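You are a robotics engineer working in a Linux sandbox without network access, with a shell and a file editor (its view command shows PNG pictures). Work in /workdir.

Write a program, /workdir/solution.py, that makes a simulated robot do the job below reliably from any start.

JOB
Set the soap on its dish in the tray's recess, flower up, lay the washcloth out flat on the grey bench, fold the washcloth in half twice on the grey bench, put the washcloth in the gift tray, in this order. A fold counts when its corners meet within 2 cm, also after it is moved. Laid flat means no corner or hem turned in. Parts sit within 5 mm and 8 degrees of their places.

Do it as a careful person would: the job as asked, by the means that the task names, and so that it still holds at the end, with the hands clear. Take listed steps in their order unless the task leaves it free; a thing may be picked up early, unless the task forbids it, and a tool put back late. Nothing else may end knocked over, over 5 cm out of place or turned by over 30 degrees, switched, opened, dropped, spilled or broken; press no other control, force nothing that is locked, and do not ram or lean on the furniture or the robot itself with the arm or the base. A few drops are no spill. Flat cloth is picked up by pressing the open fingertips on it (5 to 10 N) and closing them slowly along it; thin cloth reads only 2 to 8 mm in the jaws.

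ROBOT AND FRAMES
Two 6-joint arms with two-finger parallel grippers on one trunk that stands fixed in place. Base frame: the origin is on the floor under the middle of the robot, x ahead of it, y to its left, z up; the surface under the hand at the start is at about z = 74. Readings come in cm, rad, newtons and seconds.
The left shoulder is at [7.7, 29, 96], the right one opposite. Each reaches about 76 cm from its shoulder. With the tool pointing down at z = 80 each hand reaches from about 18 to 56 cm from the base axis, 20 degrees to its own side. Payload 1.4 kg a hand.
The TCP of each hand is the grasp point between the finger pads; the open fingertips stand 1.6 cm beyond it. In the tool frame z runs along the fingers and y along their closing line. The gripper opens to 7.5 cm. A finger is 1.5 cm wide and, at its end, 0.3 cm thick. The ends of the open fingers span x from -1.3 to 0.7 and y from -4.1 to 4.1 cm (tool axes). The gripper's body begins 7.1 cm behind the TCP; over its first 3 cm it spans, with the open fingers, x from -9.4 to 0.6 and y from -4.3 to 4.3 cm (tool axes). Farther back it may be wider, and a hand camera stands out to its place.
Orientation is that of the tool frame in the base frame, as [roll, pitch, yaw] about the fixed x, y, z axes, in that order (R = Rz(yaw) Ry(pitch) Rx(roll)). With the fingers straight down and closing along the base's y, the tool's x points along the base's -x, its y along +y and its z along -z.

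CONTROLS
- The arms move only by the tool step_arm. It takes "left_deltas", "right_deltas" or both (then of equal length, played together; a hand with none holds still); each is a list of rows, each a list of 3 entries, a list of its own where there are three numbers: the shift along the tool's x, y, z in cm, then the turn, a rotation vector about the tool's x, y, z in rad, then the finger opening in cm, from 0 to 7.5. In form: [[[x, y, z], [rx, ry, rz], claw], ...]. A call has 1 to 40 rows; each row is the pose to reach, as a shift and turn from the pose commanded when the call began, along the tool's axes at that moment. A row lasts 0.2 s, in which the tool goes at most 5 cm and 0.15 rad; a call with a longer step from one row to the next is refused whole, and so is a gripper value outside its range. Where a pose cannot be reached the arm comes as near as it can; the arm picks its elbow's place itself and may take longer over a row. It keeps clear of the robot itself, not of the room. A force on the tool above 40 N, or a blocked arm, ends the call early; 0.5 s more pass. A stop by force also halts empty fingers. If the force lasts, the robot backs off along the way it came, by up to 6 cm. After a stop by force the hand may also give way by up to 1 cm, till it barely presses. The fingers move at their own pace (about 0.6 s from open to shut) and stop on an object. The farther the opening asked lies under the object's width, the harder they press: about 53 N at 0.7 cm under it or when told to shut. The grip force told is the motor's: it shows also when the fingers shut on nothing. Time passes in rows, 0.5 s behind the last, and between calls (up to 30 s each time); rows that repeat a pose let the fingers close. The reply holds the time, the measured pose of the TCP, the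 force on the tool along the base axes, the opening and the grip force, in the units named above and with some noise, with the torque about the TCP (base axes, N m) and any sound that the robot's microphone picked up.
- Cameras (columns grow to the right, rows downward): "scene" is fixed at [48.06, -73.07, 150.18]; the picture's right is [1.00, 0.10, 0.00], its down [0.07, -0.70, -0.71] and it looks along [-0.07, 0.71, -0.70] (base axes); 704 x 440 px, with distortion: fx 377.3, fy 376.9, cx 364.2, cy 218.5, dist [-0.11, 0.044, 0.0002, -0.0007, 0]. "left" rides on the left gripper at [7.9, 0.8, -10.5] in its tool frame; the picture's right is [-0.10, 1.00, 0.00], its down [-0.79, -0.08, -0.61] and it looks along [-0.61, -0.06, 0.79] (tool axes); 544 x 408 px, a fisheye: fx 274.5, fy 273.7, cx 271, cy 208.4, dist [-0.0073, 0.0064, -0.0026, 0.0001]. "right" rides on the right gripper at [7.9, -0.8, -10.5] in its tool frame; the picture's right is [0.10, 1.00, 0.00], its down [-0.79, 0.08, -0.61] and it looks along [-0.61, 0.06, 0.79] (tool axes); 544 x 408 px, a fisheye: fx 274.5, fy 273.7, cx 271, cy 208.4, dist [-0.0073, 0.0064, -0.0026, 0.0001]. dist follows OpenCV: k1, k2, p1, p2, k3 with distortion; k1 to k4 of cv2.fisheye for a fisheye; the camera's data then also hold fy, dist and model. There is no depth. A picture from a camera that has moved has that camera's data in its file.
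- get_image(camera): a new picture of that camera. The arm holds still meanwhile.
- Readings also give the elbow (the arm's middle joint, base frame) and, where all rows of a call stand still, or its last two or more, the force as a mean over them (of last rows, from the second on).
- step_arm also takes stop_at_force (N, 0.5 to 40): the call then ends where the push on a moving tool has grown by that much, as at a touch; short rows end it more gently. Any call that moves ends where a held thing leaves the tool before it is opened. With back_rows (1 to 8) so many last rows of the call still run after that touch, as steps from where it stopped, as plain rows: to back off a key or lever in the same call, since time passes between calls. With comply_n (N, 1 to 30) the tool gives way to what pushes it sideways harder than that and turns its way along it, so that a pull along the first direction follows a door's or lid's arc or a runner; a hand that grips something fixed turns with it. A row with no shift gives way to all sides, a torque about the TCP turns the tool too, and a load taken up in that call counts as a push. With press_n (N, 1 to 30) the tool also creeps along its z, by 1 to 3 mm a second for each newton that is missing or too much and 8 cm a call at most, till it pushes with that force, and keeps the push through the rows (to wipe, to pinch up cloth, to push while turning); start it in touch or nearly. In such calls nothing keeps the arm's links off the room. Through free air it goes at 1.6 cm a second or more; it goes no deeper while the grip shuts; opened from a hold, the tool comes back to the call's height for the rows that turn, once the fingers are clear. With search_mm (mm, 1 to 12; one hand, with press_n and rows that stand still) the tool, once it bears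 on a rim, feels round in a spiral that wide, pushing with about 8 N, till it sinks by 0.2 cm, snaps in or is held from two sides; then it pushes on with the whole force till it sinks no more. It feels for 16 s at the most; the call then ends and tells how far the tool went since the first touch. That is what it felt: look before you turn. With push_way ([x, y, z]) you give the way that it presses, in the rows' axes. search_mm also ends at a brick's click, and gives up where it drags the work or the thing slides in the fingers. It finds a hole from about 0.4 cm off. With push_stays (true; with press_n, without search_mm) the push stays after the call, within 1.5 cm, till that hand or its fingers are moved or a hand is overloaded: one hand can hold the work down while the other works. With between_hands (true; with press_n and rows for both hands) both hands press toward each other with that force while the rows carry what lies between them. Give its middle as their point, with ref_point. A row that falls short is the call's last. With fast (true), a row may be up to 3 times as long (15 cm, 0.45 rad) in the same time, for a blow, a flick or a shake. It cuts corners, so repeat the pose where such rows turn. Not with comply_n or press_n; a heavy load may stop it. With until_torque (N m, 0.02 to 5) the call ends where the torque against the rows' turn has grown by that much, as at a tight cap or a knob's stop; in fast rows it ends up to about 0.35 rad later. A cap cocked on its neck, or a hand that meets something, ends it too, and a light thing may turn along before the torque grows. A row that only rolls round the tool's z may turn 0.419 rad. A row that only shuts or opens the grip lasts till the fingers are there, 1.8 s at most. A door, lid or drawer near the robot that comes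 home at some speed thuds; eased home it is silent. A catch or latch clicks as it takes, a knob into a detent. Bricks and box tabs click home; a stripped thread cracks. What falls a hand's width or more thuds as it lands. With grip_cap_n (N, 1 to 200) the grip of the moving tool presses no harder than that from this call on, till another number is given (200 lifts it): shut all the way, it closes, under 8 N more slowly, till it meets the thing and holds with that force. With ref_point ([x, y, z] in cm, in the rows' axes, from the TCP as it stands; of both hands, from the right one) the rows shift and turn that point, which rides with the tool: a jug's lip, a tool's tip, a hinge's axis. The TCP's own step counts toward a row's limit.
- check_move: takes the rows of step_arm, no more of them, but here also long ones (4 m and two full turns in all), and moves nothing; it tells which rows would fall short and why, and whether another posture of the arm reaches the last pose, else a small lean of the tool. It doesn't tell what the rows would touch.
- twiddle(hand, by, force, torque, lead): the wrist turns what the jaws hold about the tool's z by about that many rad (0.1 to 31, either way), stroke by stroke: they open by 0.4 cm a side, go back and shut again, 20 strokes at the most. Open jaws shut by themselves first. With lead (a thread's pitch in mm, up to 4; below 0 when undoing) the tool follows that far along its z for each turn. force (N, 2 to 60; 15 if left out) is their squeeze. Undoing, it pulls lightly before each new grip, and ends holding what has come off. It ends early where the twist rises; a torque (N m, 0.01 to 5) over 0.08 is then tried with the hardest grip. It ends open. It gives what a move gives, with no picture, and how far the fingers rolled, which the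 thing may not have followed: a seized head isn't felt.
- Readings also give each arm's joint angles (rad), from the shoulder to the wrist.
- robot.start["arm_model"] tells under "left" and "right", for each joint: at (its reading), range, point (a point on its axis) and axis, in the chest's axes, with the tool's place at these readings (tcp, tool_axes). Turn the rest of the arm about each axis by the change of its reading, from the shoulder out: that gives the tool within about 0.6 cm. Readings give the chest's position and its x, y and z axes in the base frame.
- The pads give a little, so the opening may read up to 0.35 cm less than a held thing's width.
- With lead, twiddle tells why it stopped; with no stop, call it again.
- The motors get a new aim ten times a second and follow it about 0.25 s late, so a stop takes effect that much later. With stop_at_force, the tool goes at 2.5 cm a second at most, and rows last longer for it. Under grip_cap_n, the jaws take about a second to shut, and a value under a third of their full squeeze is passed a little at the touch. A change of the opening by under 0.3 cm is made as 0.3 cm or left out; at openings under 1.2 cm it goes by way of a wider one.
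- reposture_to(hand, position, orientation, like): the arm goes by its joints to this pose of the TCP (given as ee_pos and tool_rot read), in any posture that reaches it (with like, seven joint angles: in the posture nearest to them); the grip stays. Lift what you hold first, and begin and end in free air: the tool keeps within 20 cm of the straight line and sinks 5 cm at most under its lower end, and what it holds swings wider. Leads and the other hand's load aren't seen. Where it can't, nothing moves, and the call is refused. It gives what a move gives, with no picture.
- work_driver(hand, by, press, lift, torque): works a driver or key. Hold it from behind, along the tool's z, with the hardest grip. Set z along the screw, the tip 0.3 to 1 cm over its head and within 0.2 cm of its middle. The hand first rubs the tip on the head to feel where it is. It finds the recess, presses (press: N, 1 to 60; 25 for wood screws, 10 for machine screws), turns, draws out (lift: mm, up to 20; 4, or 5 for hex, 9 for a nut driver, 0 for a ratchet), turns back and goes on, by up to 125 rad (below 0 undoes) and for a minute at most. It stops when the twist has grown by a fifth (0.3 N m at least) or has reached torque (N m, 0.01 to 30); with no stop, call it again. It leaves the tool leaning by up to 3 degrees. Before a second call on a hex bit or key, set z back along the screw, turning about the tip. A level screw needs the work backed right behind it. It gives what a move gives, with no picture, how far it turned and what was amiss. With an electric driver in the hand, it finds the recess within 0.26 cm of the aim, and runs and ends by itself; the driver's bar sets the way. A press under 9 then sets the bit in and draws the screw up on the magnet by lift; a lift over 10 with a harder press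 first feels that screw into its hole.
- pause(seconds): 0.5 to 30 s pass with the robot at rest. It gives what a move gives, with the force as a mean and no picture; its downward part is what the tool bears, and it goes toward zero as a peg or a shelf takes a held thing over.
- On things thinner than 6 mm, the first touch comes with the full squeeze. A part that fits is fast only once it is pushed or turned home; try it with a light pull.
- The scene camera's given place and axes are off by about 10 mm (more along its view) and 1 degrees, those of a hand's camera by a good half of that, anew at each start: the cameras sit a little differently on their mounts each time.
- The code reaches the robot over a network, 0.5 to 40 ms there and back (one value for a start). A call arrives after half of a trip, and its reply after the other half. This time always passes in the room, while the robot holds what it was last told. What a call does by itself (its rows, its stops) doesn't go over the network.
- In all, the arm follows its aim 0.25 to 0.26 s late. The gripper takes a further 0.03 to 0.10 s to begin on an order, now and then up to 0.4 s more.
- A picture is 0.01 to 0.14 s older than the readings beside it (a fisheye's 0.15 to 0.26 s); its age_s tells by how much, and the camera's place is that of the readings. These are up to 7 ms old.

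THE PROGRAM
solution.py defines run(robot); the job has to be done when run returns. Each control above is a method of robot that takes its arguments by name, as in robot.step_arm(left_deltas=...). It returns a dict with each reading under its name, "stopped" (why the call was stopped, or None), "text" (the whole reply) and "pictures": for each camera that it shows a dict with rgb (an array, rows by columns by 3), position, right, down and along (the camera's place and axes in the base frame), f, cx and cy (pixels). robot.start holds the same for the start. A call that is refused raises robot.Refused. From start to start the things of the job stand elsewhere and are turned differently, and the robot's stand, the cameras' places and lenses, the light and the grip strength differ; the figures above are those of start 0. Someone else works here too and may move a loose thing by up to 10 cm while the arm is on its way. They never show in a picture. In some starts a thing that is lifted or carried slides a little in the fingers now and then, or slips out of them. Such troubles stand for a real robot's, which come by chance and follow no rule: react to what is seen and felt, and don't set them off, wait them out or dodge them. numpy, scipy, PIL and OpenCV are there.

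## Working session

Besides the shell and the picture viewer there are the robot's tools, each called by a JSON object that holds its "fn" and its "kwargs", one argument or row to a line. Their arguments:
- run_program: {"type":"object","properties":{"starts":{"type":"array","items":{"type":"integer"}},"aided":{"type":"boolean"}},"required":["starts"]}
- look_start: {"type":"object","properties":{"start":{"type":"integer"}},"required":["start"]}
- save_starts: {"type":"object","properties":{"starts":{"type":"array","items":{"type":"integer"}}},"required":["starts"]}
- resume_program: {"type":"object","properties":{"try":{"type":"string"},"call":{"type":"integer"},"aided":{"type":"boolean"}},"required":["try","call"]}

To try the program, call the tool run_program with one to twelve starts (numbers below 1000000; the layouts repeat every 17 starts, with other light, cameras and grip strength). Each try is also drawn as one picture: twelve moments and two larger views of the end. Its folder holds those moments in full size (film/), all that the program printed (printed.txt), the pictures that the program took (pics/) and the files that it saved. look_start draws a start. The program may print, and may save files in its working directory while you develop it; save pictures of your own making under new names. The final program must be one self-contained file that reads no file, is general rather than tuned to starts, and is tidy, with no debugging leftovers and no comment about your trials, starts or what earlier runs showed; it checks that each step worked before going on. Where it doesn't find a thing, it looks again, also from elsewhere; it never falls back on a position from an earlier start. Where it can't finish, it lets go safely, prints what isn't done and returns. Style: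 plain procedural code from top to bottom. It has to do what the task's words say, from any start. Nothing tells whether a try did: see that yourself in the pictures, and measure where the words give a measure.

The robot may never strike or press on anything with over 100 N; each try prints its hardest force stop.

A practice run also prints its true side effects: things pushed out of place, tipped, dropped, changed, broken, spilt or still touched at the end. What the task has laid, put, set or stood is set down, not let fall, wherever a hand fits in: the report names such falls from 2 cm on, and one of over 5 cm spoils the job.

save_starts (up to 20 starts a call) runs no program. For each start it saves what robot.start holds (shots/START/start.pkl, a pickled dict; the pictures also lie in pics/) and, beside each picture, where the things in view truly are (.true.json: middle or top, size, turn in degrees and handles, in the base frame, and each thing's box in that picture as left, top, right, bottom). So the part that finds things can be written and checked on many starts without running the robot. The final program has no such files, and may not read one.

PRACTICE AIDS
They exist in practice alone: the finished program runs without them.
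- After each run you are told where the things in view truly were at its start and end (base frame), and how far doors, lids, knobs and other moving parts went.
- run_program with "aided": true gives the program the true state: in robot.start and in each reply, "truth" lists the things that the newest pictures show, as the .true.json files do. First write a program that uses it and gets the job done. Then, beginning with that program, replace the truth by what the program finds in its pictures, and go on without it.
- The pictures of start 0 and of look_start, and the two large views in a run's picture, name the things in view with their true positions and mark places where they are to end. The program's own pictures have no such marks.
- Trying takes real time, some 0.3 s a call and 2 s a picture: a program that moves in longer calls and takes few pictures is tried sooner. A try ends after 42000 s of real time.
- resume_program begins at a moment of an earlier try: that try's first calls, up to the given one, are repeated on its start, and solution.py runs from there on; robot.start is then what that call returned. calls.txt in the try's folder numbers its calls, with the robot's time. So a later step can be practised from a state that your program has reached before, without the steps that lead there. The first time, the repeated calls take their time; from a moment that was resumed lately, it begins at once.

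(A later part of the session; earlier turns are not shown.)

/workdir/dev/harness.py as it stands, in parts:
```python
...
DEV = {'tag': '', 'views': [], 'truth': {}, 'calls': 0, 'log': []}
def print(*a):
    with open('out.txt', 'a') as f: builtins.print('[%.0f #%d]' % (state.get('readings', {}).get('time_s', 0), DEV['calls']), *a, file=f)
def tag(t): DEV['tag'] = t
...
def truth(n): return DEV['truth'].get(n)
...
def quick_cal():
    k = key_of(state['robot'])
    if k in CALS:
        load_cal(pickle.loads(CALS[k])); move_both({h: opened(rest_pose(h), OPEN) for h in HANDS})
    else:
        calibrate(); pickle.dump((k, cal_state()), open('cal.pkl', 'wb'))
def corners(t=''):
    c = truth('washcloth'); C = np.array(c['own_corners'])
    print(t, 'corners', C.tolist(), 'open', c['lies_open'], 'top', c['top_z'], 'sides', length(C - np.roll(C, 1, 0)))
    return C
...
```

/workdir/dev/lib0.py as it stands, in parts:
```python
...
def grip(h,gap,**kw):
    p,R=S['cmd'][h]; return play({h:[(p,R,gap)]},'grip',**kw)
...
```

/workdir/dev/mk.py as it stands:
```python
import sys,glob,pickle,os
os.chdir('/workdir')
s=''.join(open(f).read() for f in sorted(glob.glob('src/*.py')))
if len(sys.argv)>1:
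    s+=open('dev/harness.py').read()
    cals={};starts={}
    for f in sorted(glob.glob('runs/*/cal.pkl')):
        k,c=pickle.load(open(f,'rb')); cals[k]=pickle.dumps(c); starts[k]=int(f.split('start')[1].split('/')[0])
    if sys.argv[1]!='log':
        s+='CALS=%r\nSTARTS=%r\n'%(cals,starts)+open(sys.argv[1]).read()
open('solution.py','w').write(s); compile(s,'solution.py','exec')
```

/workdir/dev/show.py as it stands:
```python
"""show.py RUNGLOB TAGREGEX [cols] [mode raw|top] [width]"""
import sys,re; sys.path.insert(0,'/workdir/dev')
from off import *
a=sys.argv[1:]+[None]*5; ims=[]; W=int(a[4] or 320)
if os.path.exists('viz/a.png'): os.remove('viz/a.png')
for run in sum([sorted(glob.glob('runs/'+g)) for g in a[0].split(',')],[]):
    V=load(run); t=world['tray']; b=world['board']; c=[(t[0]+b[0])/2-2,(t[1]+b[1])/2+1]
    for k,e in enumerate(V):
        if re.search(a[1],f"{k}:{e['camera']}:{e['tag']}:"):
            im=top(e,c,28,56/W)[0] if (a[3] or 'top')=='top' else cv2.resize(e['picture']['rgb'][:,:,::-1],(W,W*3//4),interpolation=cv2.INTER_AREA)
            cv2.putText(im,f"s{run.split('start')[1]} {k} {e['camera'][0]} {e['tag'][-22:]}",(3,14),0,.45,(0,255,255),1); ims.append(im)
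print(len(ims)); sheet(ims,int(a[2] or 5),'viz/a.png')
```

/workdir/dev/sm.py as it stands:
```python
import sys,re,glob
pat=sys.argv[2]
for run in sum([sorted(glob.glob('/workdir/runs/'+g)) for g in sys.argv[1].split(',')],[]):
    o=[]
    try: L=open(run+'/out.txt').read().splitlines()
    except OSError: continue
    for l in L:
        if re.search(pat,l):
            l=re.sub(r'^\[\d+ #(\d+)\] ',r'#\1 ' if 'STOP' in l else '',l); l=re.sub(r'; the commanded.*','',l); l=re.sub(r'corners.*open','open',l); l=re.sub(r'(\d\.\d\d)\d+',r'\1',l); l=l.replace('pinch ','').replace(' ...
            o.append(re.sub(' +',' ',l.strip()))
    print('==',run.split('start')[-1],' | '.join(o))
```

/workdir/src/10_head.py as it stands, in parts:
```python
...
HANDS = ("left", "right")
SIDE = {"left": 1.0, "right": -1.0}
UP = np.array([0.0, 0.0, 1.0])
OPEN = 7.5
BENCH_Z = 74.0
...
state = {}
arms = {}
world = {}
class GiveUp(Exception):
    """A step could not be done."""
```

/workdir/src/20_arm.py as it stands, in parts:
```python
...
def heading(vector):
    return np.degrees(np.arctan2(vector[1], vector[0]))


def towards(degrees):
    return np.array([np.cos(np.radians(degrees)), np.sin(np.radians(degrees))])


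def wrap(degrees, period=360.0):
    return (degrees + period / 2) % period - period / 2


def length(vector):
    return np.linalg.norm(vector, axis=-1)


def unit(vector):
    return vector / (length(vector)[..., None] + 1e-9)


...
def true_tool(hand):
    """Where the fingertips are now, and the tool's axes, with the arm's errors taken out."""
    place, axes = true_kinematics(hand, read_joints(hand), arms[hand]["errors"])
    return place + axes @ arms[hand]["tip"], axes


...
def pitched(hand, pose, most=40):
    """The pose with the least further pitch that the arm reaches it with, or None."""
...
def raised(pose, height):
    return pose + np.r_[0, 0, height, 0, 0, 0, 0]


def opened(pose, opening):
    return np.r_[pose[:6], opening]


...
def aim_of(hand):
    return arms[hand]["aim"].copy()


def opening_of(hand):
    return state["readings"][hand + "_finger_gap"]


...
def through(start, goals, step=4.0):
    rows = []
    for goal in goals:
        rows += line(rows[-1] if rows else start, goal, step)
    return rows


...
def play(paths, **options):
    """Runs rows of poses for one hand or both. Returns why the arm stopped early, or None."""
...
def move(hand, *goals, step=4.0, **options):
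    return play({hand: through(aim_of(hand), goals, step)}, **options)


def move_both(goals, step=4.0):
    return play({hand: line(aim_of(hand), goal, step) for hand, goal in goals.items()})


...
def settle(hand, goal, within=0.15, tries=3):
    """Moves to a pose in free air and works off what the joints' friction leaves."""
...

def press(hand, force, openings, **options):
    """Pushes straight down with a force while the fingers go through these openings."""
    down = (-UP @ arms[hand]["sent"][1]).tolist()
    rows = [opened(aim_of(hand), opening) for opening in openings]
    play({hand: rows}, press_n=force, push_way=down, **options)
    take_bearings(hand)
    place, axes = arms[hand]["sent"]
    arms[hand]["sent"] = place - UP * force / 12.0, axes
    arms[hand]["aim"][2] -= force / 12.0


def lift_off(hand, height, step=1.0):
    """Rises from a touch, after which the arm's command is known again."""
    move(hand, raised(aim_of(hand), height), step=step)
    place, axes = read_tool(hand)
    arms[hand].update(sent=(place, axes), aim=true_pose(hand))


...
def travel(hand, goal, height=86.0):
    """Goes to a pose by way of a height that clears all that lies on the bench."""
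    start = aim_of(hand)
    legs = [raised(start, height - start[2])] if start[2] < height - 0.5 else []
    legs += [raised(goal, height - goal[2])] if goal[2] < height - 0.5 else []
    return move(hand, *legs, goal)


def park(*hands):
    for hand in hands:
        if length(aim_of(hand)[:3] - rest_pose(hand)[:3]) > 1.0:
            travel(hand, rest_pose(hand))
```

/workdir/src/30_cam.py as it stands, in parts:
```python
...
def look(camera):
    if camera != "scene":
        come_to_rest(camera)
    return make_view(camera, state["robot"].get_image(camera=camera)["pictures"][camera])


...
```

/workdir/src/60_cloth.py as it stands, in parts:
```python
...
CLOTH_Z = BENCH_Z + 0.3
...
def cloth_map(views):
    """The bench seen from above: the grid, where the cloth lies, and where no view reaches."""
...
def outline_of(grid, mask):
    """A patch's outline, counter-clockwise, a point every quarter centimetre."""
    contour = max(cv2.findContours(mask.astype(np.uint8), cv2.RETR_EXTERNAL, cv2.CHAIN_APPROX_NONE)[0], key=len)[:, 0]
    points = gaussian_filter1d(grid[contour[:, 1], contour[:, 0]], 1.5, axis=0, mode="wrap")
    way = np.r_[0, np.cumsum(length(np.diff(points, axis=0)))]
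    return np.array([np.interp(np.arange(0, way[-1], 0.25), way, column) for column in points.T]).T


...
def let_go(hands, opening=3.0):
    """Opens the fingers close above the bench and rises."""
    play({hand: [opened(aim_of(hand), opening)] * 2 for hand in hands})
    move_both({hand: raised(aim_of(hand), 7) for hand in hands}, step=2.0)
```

View /workdir/viz/a.png

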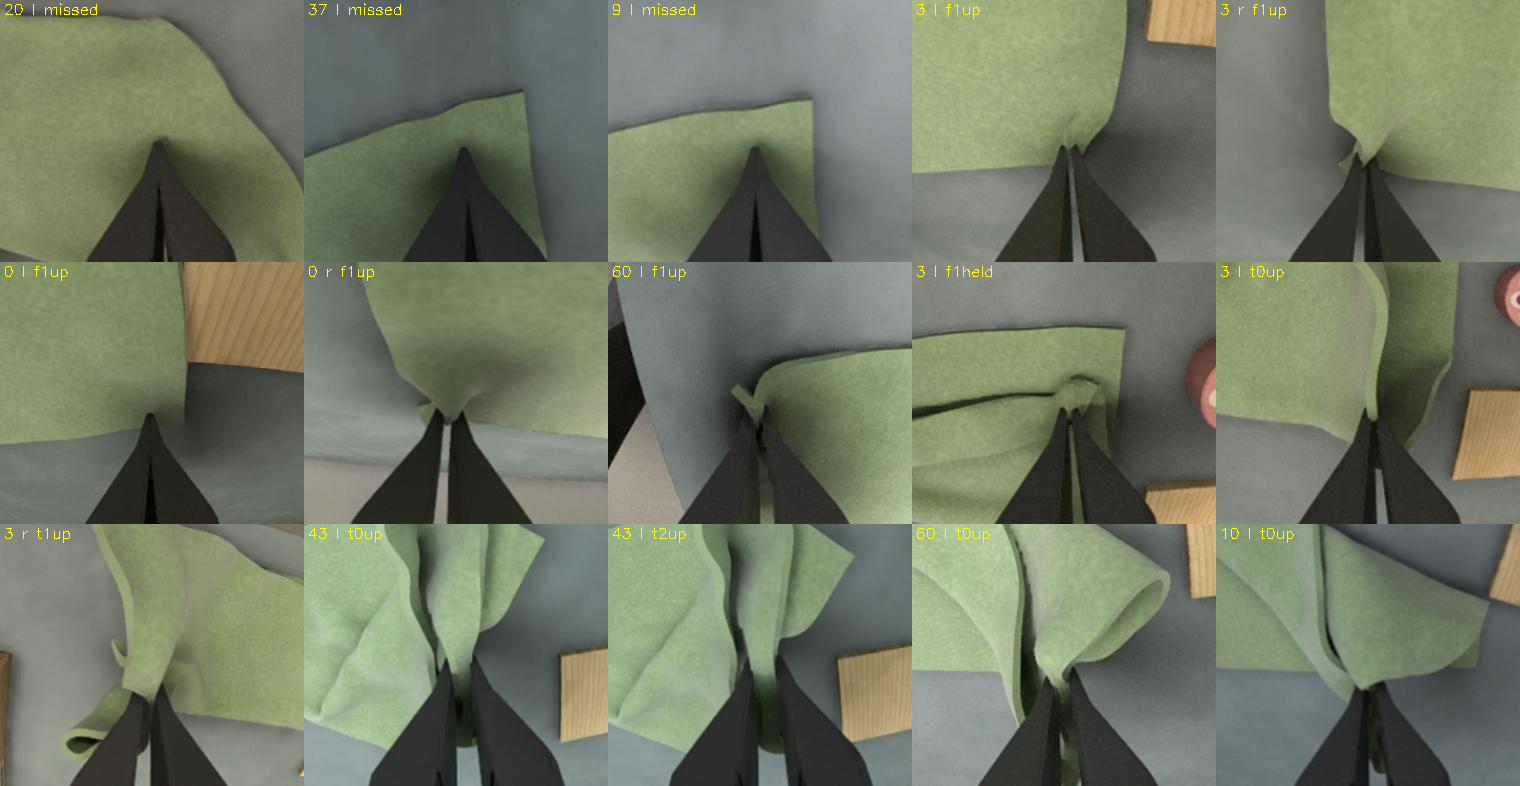

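```bash
cd /workdir
python3 - <<'E'
s=open('/workdir/src/20_arm.py').read()
s=s.replace('''def press(hand, force, openings, **options):
    """Pushes straight down with a force while the fingers go through these openings."""
    down = (-UP @ arms[hand]["sent"][1]).tolist()
    rows = [opened(aim_of(hand), opening) for opening in openings]
''','''def press(hand, force, rows, **options):
    """Pushes straight down with a force while the hand goes through these rows."""
    down = (-UP @ arms[hand]["sent"][1]).tolist()
''')
open('/workdir/src/20_arm.py','w').write(s)
E
cat > dev/cx.py <<'E'
START = int(os.getcwd().split('start')[-1]) if 'start' in os.getcwd() else -1
def P(xy, z, yaw, pitch=0, op=0, roll=0): return np.r_[xy[0], xy[1], z, yaw, pitch, roll, op]
def snap(t, *cams):
    tag(t); v=[look(c) for c in cams or ['scene']]; return v
def TC(): return np.array(truth('washcloth')['own_corners'])
def inward(mask_grid, p, r=4):
    g, m, _ = mask_grid; q = g[m]; q = q[length(q - p[:2]) < r]; return unit(q.mean(0) - p[:2])
def rot90(v): return np.array([-v[1], v[0]])
def pinch(hand, place, yaw, opening=4.0, force=8):
    pose = pitched(hand, np.r_[place[:2], CLOTH_Z, yaw, 0, 0, opening])
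    if pose is None: raise GiveUp('no reach')
    travel(hand, raised(pose, 4), height=82)
    settle(hand, raised(pose, 1.0), within=0.25, tries=2)
    press(hand, force, [opened(aim_of(hand), o) for o in [opening] * 8 + list(np.arange(opening - 0.5, 1.4, -0.5)) + [0] * 3], grip_cap_n=45)
    lift_off(hand, 2.0)
    print('pinch', DEV['tag'], hand[0], opening_of(hand), state['readings'][hand + '_finger_force'])
    return opening_of(hand) > 0.12
def grasp_edge(hand, edge, inw, yaw, layers=1, depth=3.3, clear=1.2, pitch=0, force=9, per=0.28):
    h = per * layers - 0.08; sg = np.sign(inw @ rot90(towards(yaw))); inner = edge[:2] + depth * inw
    def at(o, z=0.0): return np.r_[inner - inw * o / 2, BENCH_Z + h / 2 + z, yaw, pitch, sg * np.degrees(np.arcsin(min(h / min(o, depth), 0.45))), o]
    for o in (depth + clear, 1.5):
        p = pitched(hand, at(o))
        if p is None: raise GiveUp('no reach')
        pitch = p[4]
    first = at(depth + clear, 1.0); travel(hand, raised(first, 3.5), height=82); settle(hand, first, within=0.2, tries=2)
    off = aim_of(hand) - first
    rows = [aim_of(hand)] * 8 + [at(o, 1.0) + off for o in np.arange(depth + clear - 0.4, 1.3, -0.4)]
    rows += [opened(at(0.5 * layers, 1.0) + off, 0)] * 3 if layers < 3 else [opened(rows[-1], 0)] * 3
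    t0 = state['readings']['time_s']; press(hand, force, rows, grip_cap_n=45); z = true_tool(hand)[0][2]; t1 = state['readings']['time_s']
    lift_off(hand, 2.0)
    print('grasp', DEV['tag'], hand[0], 'L%d d%.1f p%.0f z%.2f dt%.0f' % (layers, depth, pitch, z, t1 - t0), opening_of(hand), '%.0f' % state['readings'][hand + '_finger_force'])
    return opening_of(hand) > 0.12
def both(x, y, z, w, yl, yr, step=3, pitch=0): return move_both({'left': P([x, y + w / 2], z, yl, pitch), 'right': P([x, y - w / 2], z, yr, pitch)}, step)
def spread():
    t, b = world['tray'], world['board']; yc = (t[1] + b[1]) / 2 + 2.0
    front = truth('grey bench')['top'][0] - 40
    v = snap('heap'); C = TC(); A = C[2]; u = inward(cloth_map(v), A)
    pinch('right', A[:2] + 2.3 * u, wrap(heading(u), 180), 3.5)
    x0 = max(front + 14, 42); yw = aim_of('right')[3]
    move('right', P([x0, yc], 95, yw), P([x0, yc + 12], 116, 50), step=3.5)
    play({'right': through(aim_of('right'), [P([x0, yc + 11], 111, 50), P([x0, yc - 14], 88, 70), P([x0, yc - 19], 86, 70)], 2.5)})
    move('left', P([x0 + 4, yc + 17], 96, -10, 0, OPEN))
    v = snap('kite', 'left'); C = TC()
    g, m, _ = cloth_map(v); o = outline_of(g, m); i = length(o - C[0, :2]).argmin()
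    E = max([o[(i + 28) % len(o)], o[(i - 28) % len(o)]], key=lambda p: p[0])
    d = unit(E - C[0, :2]); n = rot90(d); n *= np.sign(n @ (g[m].mean(0) - E))
    pinch('left', E + 1.5 * n, wrap(heading(n), 180))
    W = 30.5
    both(x0, yc, 100, W - 2, 0, 60); both(front + 2 if front > 25 else 30, yc, 101, W, 0, 60)
    xe = min(front + 28, 58)
    both(xe - 5, yc, 82, W, 0, 45); both(xe, yc, 76.5, W, 0, 45)
    let_go(['left'])
    for attempt in range(3):
        move('left', P([xe - 15, yc + 6], 94, -20, 0, OPEN))
        v = snap('offset', 'left'); C = TC()
        k = min((1, 3), key=lambda k: C[k, 0]); D = C[k, :2]; ea = unit(C[2, :2] - D); ec = rot90(ea)
        if grasp_edge('left', D + 1.3 * ec, ea, heading(ec)): break
        snap('missed', 'left')
    W = length(true_tool('left')[0][:2] - true_tool('right')[0][:2]) + 1.5; print('W', W)
    both(48, yc, 104, W - 1, 0, 40); both(front + 39 if front > 25 else 63, yc, 104, W, 0, 40)
    xe = max(front + 4, 29)
    both(xe + 8, yc, 80, W, 0, 40); both(xe, yc, 75.2, W + 0.5, 0, 40)
    let_go(HANDS, 5); park(*HANDS)
    snap('flat'); return corners('flat'), yc, front
def named(C):
    o = np.argsort(C[:, 0]); n, f = o[:2], o[2:]; n = n[np.argsort(-C[n, 1])]; f = f[np.argsort(-C[f, 1])]
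    return n, f
def arc(a, b, n=14, rise=0.45):
    d = length(b[:2] - a[:2]); rows = []
    for t in np.arange(1, n + 1) / n:
        s = (1 - np.cos(np.pi * t)) / 2; p = a + (b - a) * (0.75 * s + 0.25 * t); p[2] = a[2] + (b[2] - a[2]) * t + rise * d * np.sin(np.pi * t); rows.append(p)
    return rows
def grasp_near(C, depth):
    n, f = named(C); ey = unit(C[n[0], :2] - C[n[1], :2]); ex = -rot90(ey)
    for h, b in zip(HANDS, n):
        for _ in range(2):
            if grasp_edge(h, C[b, :2] - SIDE[h] * 1.3 * ey, ex, heading(ex) - 90 * SIDE[h], depth=depth, pitch=24): break
E
cat > dev/c4x.py <<'E'
def exp(robot):
    quick_cal()
    k = [3, 20, 37, 54, 9, 26, 43, 60, 0].index(START)
    C, yc, front = spread()
    if truth('washcloth')['lies_open'] < 0.8: return
    if length(C - np.roll(C, 1, 0)).min() < 27.5:
        tag('relay'); grasp_near(C, 3.3); W = length(aim_of('left')[:2] - aim_of('right')[:2]) + 0.5; xe = max(front + 5, 30)
        for x, z in ((45, 102), (xe + 33, 102), (xe + 8, 80), (xe, 75.2)): both(x, yc, z, W, -90, 90, pitch=24)
        let_go(HANDS, 7); park(*HANDS); snap('flat2'); C = corners('flat2')
    n, f = named(C); ey = unit(C[f[0], :2] - C[f[1], :2]); ex = -rot90(ey); yaw = heading(ex)
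    tag('f1'); d = [3.3, 2.8, 3.8][k % 3]; grasp_near(C, d)
    shift = np.array([max(front + 16.5, 50) - C[f, 0].mean(), 0, 0, 0, 0, 0, 0])
    if shift[0] < -1:
        move_both({h: aim_of(h) + shift for h in HANDS}, 2); snap('f1drag'); C = TC()
    goal = {h: P(C[a, :2] - (d - 1) * ex - SIDE[h] * 1.3 * ey, 75.6, yaw - 90 * SIDE[h], 24) for h, a in zip(HANDS, f)}
    play({h: arc(aim_of(h), goal[h], 16, 0.38) for h in HANDS})
    snap('f1held', 'scene', *HANDS); let_go(HANDS, 7); park(*HANDS)
    snap('f1'); C2 = TC(); print('F1', d, (C2[n, :2] - C2[f, :2]).round(1).tolist(), 'moved', (C2 - C)[f, :2].round(1).tolist())
    if np.abs(C2[n, :2] - C2[f, :2]).max() > 4: return
    tag('f2'); d = [3.8, 4.4][k % 2]
    end = lambda C, i: (C[n[i], :2] + C[f[i], :2]) / 2 - 6.8 * ex
    a = end(C2, 1); grasp_edge('right', a, ey, yaw, 2, d, 1.5)
    move('right', raised(aim_of('right'), 1.5) + np.r_[-6 * ey, 0, 0, 0, 0, 0], step=1.5); snap('f2drag', 'scene', 'right'); C3 = TC(); print('F2 lifted', (C3 - C2).round(1).tolist())
    g = aim_of('right'); g[:2] = end(C3, 0) - (d - 1) * ey; g[2] = 76.3; g[5] = 0
    play({'right': arc(aim_of('right'), g, 16, 0.36)})
    snap('f2held', 'scene', 'right'); let_go(['right'], 7.5); move('right', raised(aim_of('right'), 6) + [3, -5, 0, 0, 0, 0, 0]); snap('f2', 'right'); park('right')
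    snap('f2'); C4 = TC(); print('F2', d, (C4[:, :2] - C4[f[0], :2])[[n[0], f[1], n[1]]].round(1).tolist(), 'moved', (C4 - C3)[f[0], :2])
    v = snap('tr'); g, m, _ = cloth_map(v); q = g[m]; c = q.mean(0); s = (q - c) @ ey; a = c + ey * (s[np.abs((q - c) @ ex) < 1].min() + 0.2)
    t = world['tray']; ty = wrap(t[3], 180); mid = t[:2] + 4.2 * towards(ty); v_ = rot90(towards(ty)); d = [4.5, 5.3, 3.7][k % 3]
    pe = pitched('right', P(mid - 5 * v_, 76.5, ty))[4]
    grasp_edge('right', a, ey, yaw, 4, d, 1.2, pitch=pe, force=10); g = aim_of('right')
    move('right', raised(g, 5) + np.r_[2 * ey, 0, 0, 0, 0, 0], P(c, 92, yaw, g[4]), step=2); snap('hang', 'scene', 'right'); print('HANG', TC().tolist())
    move('right', P(mid + 7 * v_, 92, ty, g[4]), P(mid + 7 * v_, 86.5, ty, g[4]), P(mid - (7 - d + 1) * v_, 76.5, ty, g[4]), step=1.5)
    snap('in', 'scene'); let_go(['right'], 6); move('right', raised(aim_of('right'), 8) + [4, 3, 0, 0, 0, 0, 0]); snap('end', 'right'); park('right'); snap('end'); C5 = TC(); print('END', (C5[:, :2] - C5[f[0], :2])[[n[0], f[1], n[1]]].round(1).tolist(), C5[:, 2], np.array(truth('washcloth')['centre'][:2]) - mid)
E
cat dev/cx.py dev/c4x.py > dev/c4.py; python3 dev/mk.py dev/c4.py
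```

```text
(no output)
```

{"fn": "run_program", "kwargs": {
  "starts": [3,20,37,54,9,26,43,60,0],
  "aided": true
}}

```text
start 3: the program ran to its end; ended at 55 s after 27 calls; force stops 0; side effects: none; picture: runs/009_start3/film.png
truly, at the start (base frame, cm): wooden gift tray middle [47.1, -32.5, 75.7], turned 165.0 degrees; soap dish middle [45.6, 32.5, 76.1], turned -3.0 degrees; round soap middle [30.7, 21.0, 75.2], turned -85.0 degrees; washcloth middle [42.7, -4.7, 76.4], its own corners [[45.6, 1.1, 74.3], [36.8, -4.0, 74.3], [39.1, -19.0, 75.8], [48.8, 1.6, 74.3]], 31% lying open; grey bench top [63.5, -3.5, 74.0], turned -90.0 degrees; gift tray top [51.2, -33.6, 74.6], turned 165.0 degrees; dish board middle [45.3, 27.5, 74.4], turned -93.0 degrees
truly, at the end (base frame, cm): wooden gift tray middle [47.1, -32.5, 75.7], turned 165.0 degrees; soap dish middle [45.6, 32.5, 76.1], turned -3.0 degrees; round soap middle [30.7, 21.0, 75.2], turned -85.0 degrees; washcloth middle [41.4, 12.9, 75.9], its own corners [[30.2, 18.1, 74.3], [40.3, 1.7, 74.4], [38.2, 20.8, 75.0], [49.8, 18.4, 75.3]], 33% lying open; grey bench top [63.5, -3.5, 74.0], turned -90.0 degrees; gift tray top [51.2, -33.6, 74.6], turned 165.0 degrees; dish board middle [45.3, 27.5, 74.4], turned -93.0 degrees

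start 20: the program ran to its end; ended at 146 s after 69 calls; force stops 2, the hardest at 49 N; side effects: face cloth is still touched; picture: runs/009_start20/film.png
truly, at the start (base frame, cm): wooden gift tray middle [47.1, -32.5, 75.7], turned 165.0 degrees; soap dish middle [45.6, 32.5, 76.1], turned -3.0 degrees; round soap middle [30.7, 21.0, 75.2], turned -85.0 degrees; washcloth middle [42.7, -4.7, 76.4], its own corners [[45.6, 1.1, 74.3], [36.8, -4.0, 74.3], [39.1, -19.0, 75.8], [48.8, 1.6, 74.3]], 31% lying open; grey bench top [63.5, -3.5, 74.0], turned -90.0 degrees; gift tray top [51.2, -33.6, 74.6], turned 165.0 degrees; dish board middle [45.3, 27.5, 74.4], turned -93.0 degrees
truly, at the end (base frame, cm): wooden gift tray middle [47.1, -32.5, 75.7], turned 165.0 degrees; soap dish middle [45.6, 32.5, 76.1], turned -3.0 degrees; round soap middle [30.7, 21.0, 75.2], turned -85.0 degrees; washcloth middle [42.1, -2.0, 74.5], its own corners [[55.8, 13.3, 74.3], [28.4, 9.8, 74.9], [29.4, -15.3, 75.6], [56.6, -16.4, 74.3]], 93% lying open; grey bench top [63.5, -3.5, 74.0], turned -90.0 degrees; gift tray top [51.2, -33.6, 74.6], turned 165.0 degrees; dish board middle [45.3, 27.5, 74.4], turned -93.0 degrees

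start 37: the program ran to its end; ended at 217 s after 120 calls; force stops 0; side effects: none; picture: runs/009_start37/film.png
truly, at the start (base frame, cm): wooden gift tray middle [47.1, -32.5, 75.7], turned 165.0 degrees; soap dish middle [45.6, 32.5, 76.1], turned -3.0 degrees; round soap middle [30.7, 21.0, 75.2], turned -85.0 degrees; washcloth middle [42.7, -4.7, 76.4], its own corners [[45.6, 1.1, 74.3], [36.8, -4.0, 74.3], [39.1, -19.0, 75.8], [48.8, 1.6, 74.3]], 31% lying open; grey bench top [63.5, -3.5, 74.0], turned -90.0 degrees; gift tray top [51.2, -33.6, 74.6], turned 165.0 degrees; dish board middle [45.3, 27.5, 74.4], turned -93.0 degrees
truly, at the end (base frame, cm): wooden gift tray middle [47.1, -32.5, 75.7], turned 165.0 degrees; soap dish middle [45.6, 32.5, 76.1], turned -3.0 degrees; round soap middle [30.7, 21.0, 75.2], turned -85.0 degrees; washcloth middle [51.4, -34.2, 75.9], its own corners [[59.2, -30.9, 74.9], [59.7, -29.9, 75.1], [60.3, -26.5, 74.9], [57.8, -27.2, 76.0]], 28% lying open; grey bench top [63.5, -3.5, 74.0], turned -90.0 degrees; gift tray top [51.2, -33.6, 74.6], turned 165.0 degrees; dish board middle [45.3, 27.5, 74.4], turned -93.0 degrees

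start 54: the program ran to its end; ended at 220 s after 120 calls; force stops 0; side effects: none; picture: runs/009_start54/film.png
truly, at the start (base frame, cm): wooden gift tray middle [47.1, -32.5, 75.7], turned 165.0 degrees; soap dish middle [45.6, 32.5, 76.1], turned -3.0 degrees; round soap middle [30.7, 21.0, 75.2], turned -85.0 degrees; washcloth middle [42.7, -4.7, 76.4], its own corners [[45.6, 1.1, 74.3], [36.8, -4.0, 74.3], [39.1, -19.0, 75.8], [48.8, 1.6, 74.3]], 31% lying open; grey bench top [63.5, -3.5, 74.0], turned -90.0 degrees; gift tray top [51.2, -33.6, 74.6], turned 165.0 degrees; dish board middle [45.3, 27.5, 74.4], turned -93.0 degrees
truly, at the end (base frame, cm): wooden gift tray middle [47.1, -32.5, 75.7], turned 165.0 degrees; soap dish middle [45.6, 32.5, 76.1], turned -3.0 degrees; round soap middle [30.7, 21.0, 75.2], turned -85.0 degrees; washcloth middle [52.3, -32.2, 76.4], its own corners [[60.3, -31.9, 74.9], [61.9, -30.9, 75.3], [61.4, -26.4, 74.9], [59.4, -28.5, 76.6]], 25% lying open; grey bench top [63.5, -3.5, 74.0], turned -90.0 degrees; gift tray top [51.2, -33.6, 74.6], turned 165.0 degrees; dish board middle [45.3, 27.5, 74.4], turned -93.0 degrees

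start 9: the program ran to its end; ended at 144 s after 69 calls; force stops 1, the hardest at 49 N; side effects: face cloth is still touched; picture: runs/009_start9/film.png
truly, at the start (base frame, cm): wooden gift tray middle [42.6, -36.1, 75.7], turned 179.0 degrees; soap dish middle [43.1, 32.7, 76.1], turned 10.0 degrees; round soap middle [27.8, 26.9, 75.2], turned 105.0 degrees; washcloth middle [42.6, -4.8, 76.5], its own corners [[45.6, 1.1, 74.3], [36.8, -4.0, 74.3], [39.0, -20.2, 74.3], [48.5, 1.4, 74.3]], 31% lying open; grey bench top [63.5, -3.5, 74.0], turned -90.0 degrees; gift tray top [46.8, -36.1, 74.6], turned 179.0 degrees; dish board middle [44.0, 27.7, 74.4], turned -80.0 degrees
truly, at the end (base frame, cm): wooden gift tray middle [42.6, -36.1, 75.7], turned 179.0 degrees; soap dish middle [43.1, 32.7, 76.1], turned 10.0 degrees; round soap middle [27.8, 26.9, 75.2], turned 105.0 degrees; washcloth middle [42.0, -2.9, 74.6], its own corners [[56.4, 11.8, 74.3], [29.6, 11.1, 75.8], [28.4, -15.6, 75.9], [51.0, -16.7, 74.3]], 91% lying open; grey bench top [63.5, -3.5, 74.0], turned -90.0 degrees; gift tray top [46.8, -36.1, 74.6], turned 179.0 degrees; dish board middle [44.0, 27.7, 74.4], turned -80.0 degrees

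start 26: the program ran to its end; ended at 163 s after 81 calls; force stops 0; side effects: none; picture: runs/009_start26/film.png
truly, at the start (base frame, cm): wooden gift tray middle [42.6, -36.1, 75.7], turned 179.0 degrees; soap dish middle [43.1, 32.7, 76.1], turned 10.0 degrees; round soap middle [27.8, 26.9, 75.2], turned 105.0 degrees; washcloth middle [42.6, -4.8, 76.5], its own corners [[45.6, 1.1, 74.3], [36.8, -4.0, 74.3], [39.0, -20.2, 74.3], [48.5, 1.4, 74.3]], 31% lying open; grey bench top [63.5, -3.5, 74.0], turned -90.0 degrees; gift tray top [46.8, -36.1, 74.6], turned 179.0 degrees; dish board middle [44.0, 27.7, 74.4], turned -80.0 degrees
truly, at the end (base frame, cm): wooden gift tray middle [42.6, -36.1, 75.7], turned 179.0 degrees; soap dish middle [43.1, 32.7, 76.1], turned 10.0 degrees; round soap middle [27.8, 26.9, 75.2], turned 105.0 degrees; washcloth middle [47.9, -1.8, 74.6], its own corners [[52.7, 12.9, 74.3], [55.3, 13.6, 74.9], [57.6, -15.5, 74.3], [53.5, -16.6, 74.3]], 55% lying open; grey bench top [63.5, -3.5, 74.0], turned -90.0 degrees; gift tray top [46.8, -36.1, 74.6], turned 179.0 degrees; dish board middle [44.0, 27.7, 74.4], turned -80.0 degrees

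start 43: the program ran to its end; ended at 96 s after 49 calls; force stops 0; side effects: face cloth is still touched; picture: runs/009_start43/film.png
truly, at the start (base frame, cm): wooden gift tray middle [42.6, -36.1, 75.7], turned 179.0 degrees; soap dish middle [43.1, 32.7, 76.1], turned 10.0 degrees; round soap middle [27.8, 26.9, 75.2], turned 105.0 degrees; washcloth middle [42.6, -4.8, 76.5], its own corners [[45.6, 1.1, 74.3], [36.8, -4.0, 74.3], [39.0, -20.2, 74.3], [48.5, 1.4, 74.3]], 31% lying open; grey bench top [63.5, -3.5, 74.0], turned -90.0 degrees; gift tray top [46.8, -36.1, 74.6], turned 179.0 degrees; dish board middle [44.0, 27.7, 74.4], turned -80.0 degrees
truly, at the end (base frame, cm): wooden gift tray middle [42.6, -36.1, 75.7], turned 179.0 degrees; soap dish middle [43.1, 32.7, 76.1], turned 10.0 degrees; round soap middle [27.8, 26.9, 75.2], turned 105.0 degrees; washcloth middle [42.5, -2.1, 74.6], its own corners [[57.1, 12.0, 74.3], [30.8, 11.6, 76.2], [30.3, -15.5, 75.5], [55.8, -17.7, 74.3]], 91% lying open; grey bench top [63.5, -3.5, 74.0], turned -90.0 degrees; gift tray top [46.8, -36.1, 74.6], turned 179.0 degrees; dish board middle [44.0, 27.7, 74.4], turned -80.0 degrees

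start 60: the program ran to its end; ended at 143 s after 67 calls; force stops 1, the hardest at 48 N; side effects: face cloth is still touched; picture: runs/009_start60/film.png
truly, at the start (base frame, cm): wooden gift tray middle [42.6, -36.1, 75.7], turned 179.0 degrees; soap dish middle [43.1, 32.7, 76.1], turned 10.0 degrees; round soap middle [27.8, 26.9, 75.2], turned 105.0 degrees; washcloth middle [42.6, -4.8, 76.5], its own corners [[45.6, 1.1, 74.3], [36.8, -4.0, 74.3], [39.0, -20.2, 74.3], [48.5, 1.4, 74.3]], 31% lying open; grey bench top [63.5, -3.5, 74.0], turned -90.0 degrees; gift tray top [46.8, -36.1, 74.6], turned 179.0 degrees; dish board middle [44.0, 27.7, 74.4], turned -80.0 degrees
truly, at the end (base frame, cm): wooden gift tray middle [42.6, -36.1, 75.7], turned 179.0 degrees; soap dish middle [43.1, 32.7, 76.1], turned 10.0 degrees; round soap middle [27.8, 26.9, 75.2], turned 105.0 degrees; washcloth middle [42.8, -2.1, 74.5], its own corners [[57.0, 13.2, 74.3], [29.9, 11.6, 76.0], [30.7, -16.0, 75.5], [57.2, -16.7, 74.3]], 94% lying open; grey bench top [63.5, -3.5, 74.0], turned -90.0 degrees; gift tray top [46.8, -36.1, 74.6], turned 179.0 degrees; dish board middle [44.0, 27.7, 74.4], turned -80.0 degrees

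start 0: the program ran to its end; ended at 102 s after 52 calls; force stops 0; side effects: face cloth is still touched; picture: runs/009_start0/film.png
truly, at the start (base frame, cm): wooden gift tray middle [55.9, -31.4, 75.7], turned 173.0 degrees; soap dish middle [54.0, 34.5, 76.1], turned -3.0 degrees; round soap middle [48.8, 8.3, 75.2], turned -11.0 degrees; washcloth middle [52.7, -4.7, 76.4], its own corners [[55.6, 1.1, 74.3], [46.8, -4.0, 74.3], [49.0, -19.6, 75.3], [58.9, 1.4, 74.3]], 31% lying open; grey bench top [73.5, -3.5, 74.0], turned -90.0 degrees; gift tray top [60.1, -31.9, 74.6], turned 173.0 degrees; dish board middle [53.7, 29.5, 74.4], turned -93.0 degrees
truly, at the end (base frame, cm): wooden gift tray middle [55.9, -31.4, 75.7], turned 173.0 degrees; soap dish middle [54.0, 34.5, 76.1], turned -3.0 degrees; washcloth middle [51.3, 2.2, 74.8], its own corners [[65.1, 17.6, 74.3], [40.0, 15.8, 76.3], [38.6, -11.0, 77.1], [65.4, -11.9, 74.3]], 91% lying open; grey bench top [73.5, -3.5, 74.0], turned -90.0 degrees; gift tray top [60.1, -31.9, 74.6], turned 173.0 degrees; dish board middle [53.7, 29.5, 74.4], turned -93.0 degrees
```

```bash
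cd /workdir; python3 dev/sm.py '009_*' 'pinch|grasp |STOP|flat|F1|F2|END|GiveUp:|Error| W ' | sed 's/the force on the tool passed its limit/force/g; s/the held thing left the tool/LEFT/g'; python3 dev/show.py '009_start37,009_start54' 'scene:(flat|f1|f2drag|f2held|f2|hang|end):' 7 top 240; cp viz/a.png viz/b.png;  python3 dev/show.py '009_start37,009_start54' 'right:(f1held|f2drag|f2held|f2|hang|end):' 6 raw 280; python3 -c "
import cv2,numpy as np
a=cv2.imread('viz/a.png');b=cv2.imread('viz/b.png');cv2.imwrite('viz/a.png',np.vstack([b,a]))"
```

```text
== 0 heap r 0.36 52.8 | kite l 0.34 52.6 | grasp offset l L1 d3.3 p0 z74.16 dt5 0.41 53 | W 21.51 | flat open 0.97 top 77.0 sides [29.5 28.1 28.7 29.2] | grasp f1 l L1 d3.8 p24 z74.71 dt5 0.39 53 | grasp f1 r L1 d3.8 p24 z74.06 dt5 0.41 48 | <run_path>.GiveUp: the left hand does not reach [ 27. 15. 76. -92.]
== 20 heap r 0.39 52.9 | kite l 0.35 53.4 | grasp offset l L1 d3.3 p0 z74.04 dt5 0.39 45 | W 20.02 | flat open 0.91 top 76.5 sides [28.1 29.1 25.4 27.5] | grasp relay l L1 d3.3 p24 z73.57 dt5 0.39 53 | #48 STOPPED relay row 20 (right hand): force at 46 N () | grasp relay r L1 d3.3 p24 z73.64 dt5 0.39 49 | flat2 open 0.98 top 75.5 sides [29.8 29.5 27.2 29.2] | grasp f1 l L1 d2.8 p24 z73.55 dt4 0.39 53 | #68 STOPPED f1 row 19 (right hand): force at 49 N () | grasp f1 r L1 d2.8 p24 z73.59 dt5 0.35 53 | <run_path>.GiveUp: the right hand does not reach [ 26. -14. 75. 93.]
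== 26 heap r 0.42 55.6 | kite l 0.4 56.4 | grasp offset l L1 d3.3 p0 z74.34 dt5 0.4 56 | W 22.48 | flat open 0.88 top 75.9 sides [29.5 24.8 28.4 22.4] | grasp relay l L1 d3.3 p24 z74.26 dt4 0.39 53 | grasp relay r L1 d3.3 p24 z74.14 dt4 0.42 56 | flat2 open 0.94 top 76.7 sides [29.3 29.6 28.6 23.7] | grasp f1 l L1 d3.8 p24 z74.29 dt5 0.42 48 | grasp f1 r L1 d3.8 p24 z74.22 dt5 0.43 52 | F1 3.8 [[2.6, 0.7], [4.1, 1.1]] moved [[0.0, -0.2], [0.4, 0.1]]
== 3 #6 STOPPED heap row 2 (right hand): LEFT | heap r 0.0 0.2 | kite l 0.45 53.1 | <run_path>.GiveUp: no reach
== 37 heap r 0.4 52.7 | kite l 0.4 49.1 | grasp offset l L1 d3.3 p0 z74.60 dt5 0.4 52 | W 20.72 | flat open 0.94 top 76.0 sides [28.2 28.6 27.2 27.1] | grasp relay l L1 d3.3 p24 z74.43 dt4 0.4 48 | grasp relay r L1 d3.3 p24 z74.05 dt4 0.4 53 | flat2 open 0.98 top 76.0 sides [25.8 29.5 28.9 28. ] | grasp f1 l L1 d3.8 p24 z74.53 dt5 0.38 39 | grasp f1 r L1 d3.8 p24 z74.07 dt5 0.42 41 | F1 3.8 [[1.4, 0.9], [3.3, 1.1]] moved [[-0.1, -0.4], [0.1, -0.1]] | grasp f2 r L2 d3.8 p0 z74.40 dt5 0.58 44 | F2 lifted [[0.1, -5.3, 0.0], [0.2, -5.4, 0.0], [-1.1, -4.9, 2.4], [-1.5, -3.2, 2.0]] | F2 3.8 [[1.4, 0.8], [-1.8, 2.4], [0.9, 3.8]] moved [ 0. -1.2] | grasp tr r L4 d3.7 p0 z74.55 dt5 1.06 40 | END [[0.5, 1.0], [-1.4, 3.7], [1.1, 4.4]] [74.9 75.1 74.9 76. ] [ 0.3 -0.3]
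== 43 heap r 0.4 55.8 | kite l 0.36 55.7 | grasp offset l L1 d3.3 p0 z74.43 dt5 0.28 54 | W 22.28 | flat open 0.95 top 76.0 sides [29.6 29. 28.3 28.3] | grasp f1 l L1 d3.3 p24 z74.39 dt4 0.4 56 | grasp f1 r L1 d3.3 p24 z73.84 dt4 0.4 56 | <run_path>.GiveUp: the right hand does not reach [ 24. -15. 75. 90.]
== 54 heap r 0.22 53.3 | kite l 0.4 42.0 | grasp offset l L1 d3.3 p0 z74.63 dt5 0.22 53 | W 19.50 | flat open 0.91 top 76.6 sides [28.2 29. 24.5 27.4] | grasp relay l L1 d3.3 p24 z74.47 dt4 0.36 53 | grasp relay r L1 d3.3 p24 z74.13 dt5 0.4 44 | flat2 open 0.97 top 75.4 sides [29.8 29.1 27.1 28.8] | grasp f1 l L1 d3.3 p24 z74.51 dt5 0.4 44 | grasp f1 r L1 d3.3 p24 z74.19 dt5 0.4 53 | F1 3.3 [[1.9, -0.2], [2.5, 0.4]] moved [[-0.3, 0.0], [0.1, 0.0]] | grasp f2 r L2 d4.4 p0 z74.41 dt5 0.74 42 | F2 lifted [[0.6, -6.2, 0.0], [0.6, -6.2, -0.1], [-0.8, -5.0, 3.1], [-0.9, -3.1, 1.8]] | F2 4.4 [[2.2, -0.1], [0.4, 0.6], [2.4, 2.1]] moved [-0.1 -0.1] | grasp tr r L4 d4.5 p0 z74.78 dt5 1.04 40 | END [[1.6, 1.0], [-0.9, 3.4], [1.1, 5.5]] [74.9 75.3 74.9 76.6] [1.2 1.7]
== 60 heap r 0.31 56.1 | kite l 0.37 56.0 | grasp offset l L1 d3.3 p0 z74.20 dt5 0.42 46 | W 23.93 | flat open 0.97 top 75.4 sides [27.2 29.2 28.9 28.3] | grasp relay l L1 d3.3 p24 z74.13 dt5 0.4 45 | #47 STOPPED relay row 20 (right hand): force at 48 N () | grasp relay r L1 d3.3 p24 z74.00 dt5 0.42 56 | flat2 open 0.98 top 75.1 sides [29.9 29.5 28.7 29.2] | grasp f1 l L1 d2.8 p24 z74.17 dt4 0.33 53 | grasp f1 r L1 d2.8 p24 z73.83 dt4 0.44 48 | <run_path>.GiveUp: the right hand does not reach [ 26. -15. 75. 92.]
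== 9 heap r 0.4 55.9 | kite l 0.4 56.2 | grasp offset l L1 d3.3 p0 z74.39 dt5 0.36 56 | W 21.61 | flat open 0.84 top 75.9 sides [29.5 24.8 27.9 21.7] | grasp relay l L1 d3.3 p24 z74.25 dt4 0.4 56 | grasp relay r L1 d3.3 p24 z73.82 dt5 0.43 55 | flat2 open 0.96 top 76.7 sides [29.1 29.6 28.5 23.7] | grasp f1 l L1 d2.8 p24 z74.20 dt4 0.33 53 | #68 STOPPED f1 row 19 (right hand): force at 49 N () | grasp f1 r L1 d2.8 p24 z74.00 dt4 0.36 56 | <run_path>.GiveUp: the right hand does not reach [ 26. -16. 76. 90.]
14
12
```

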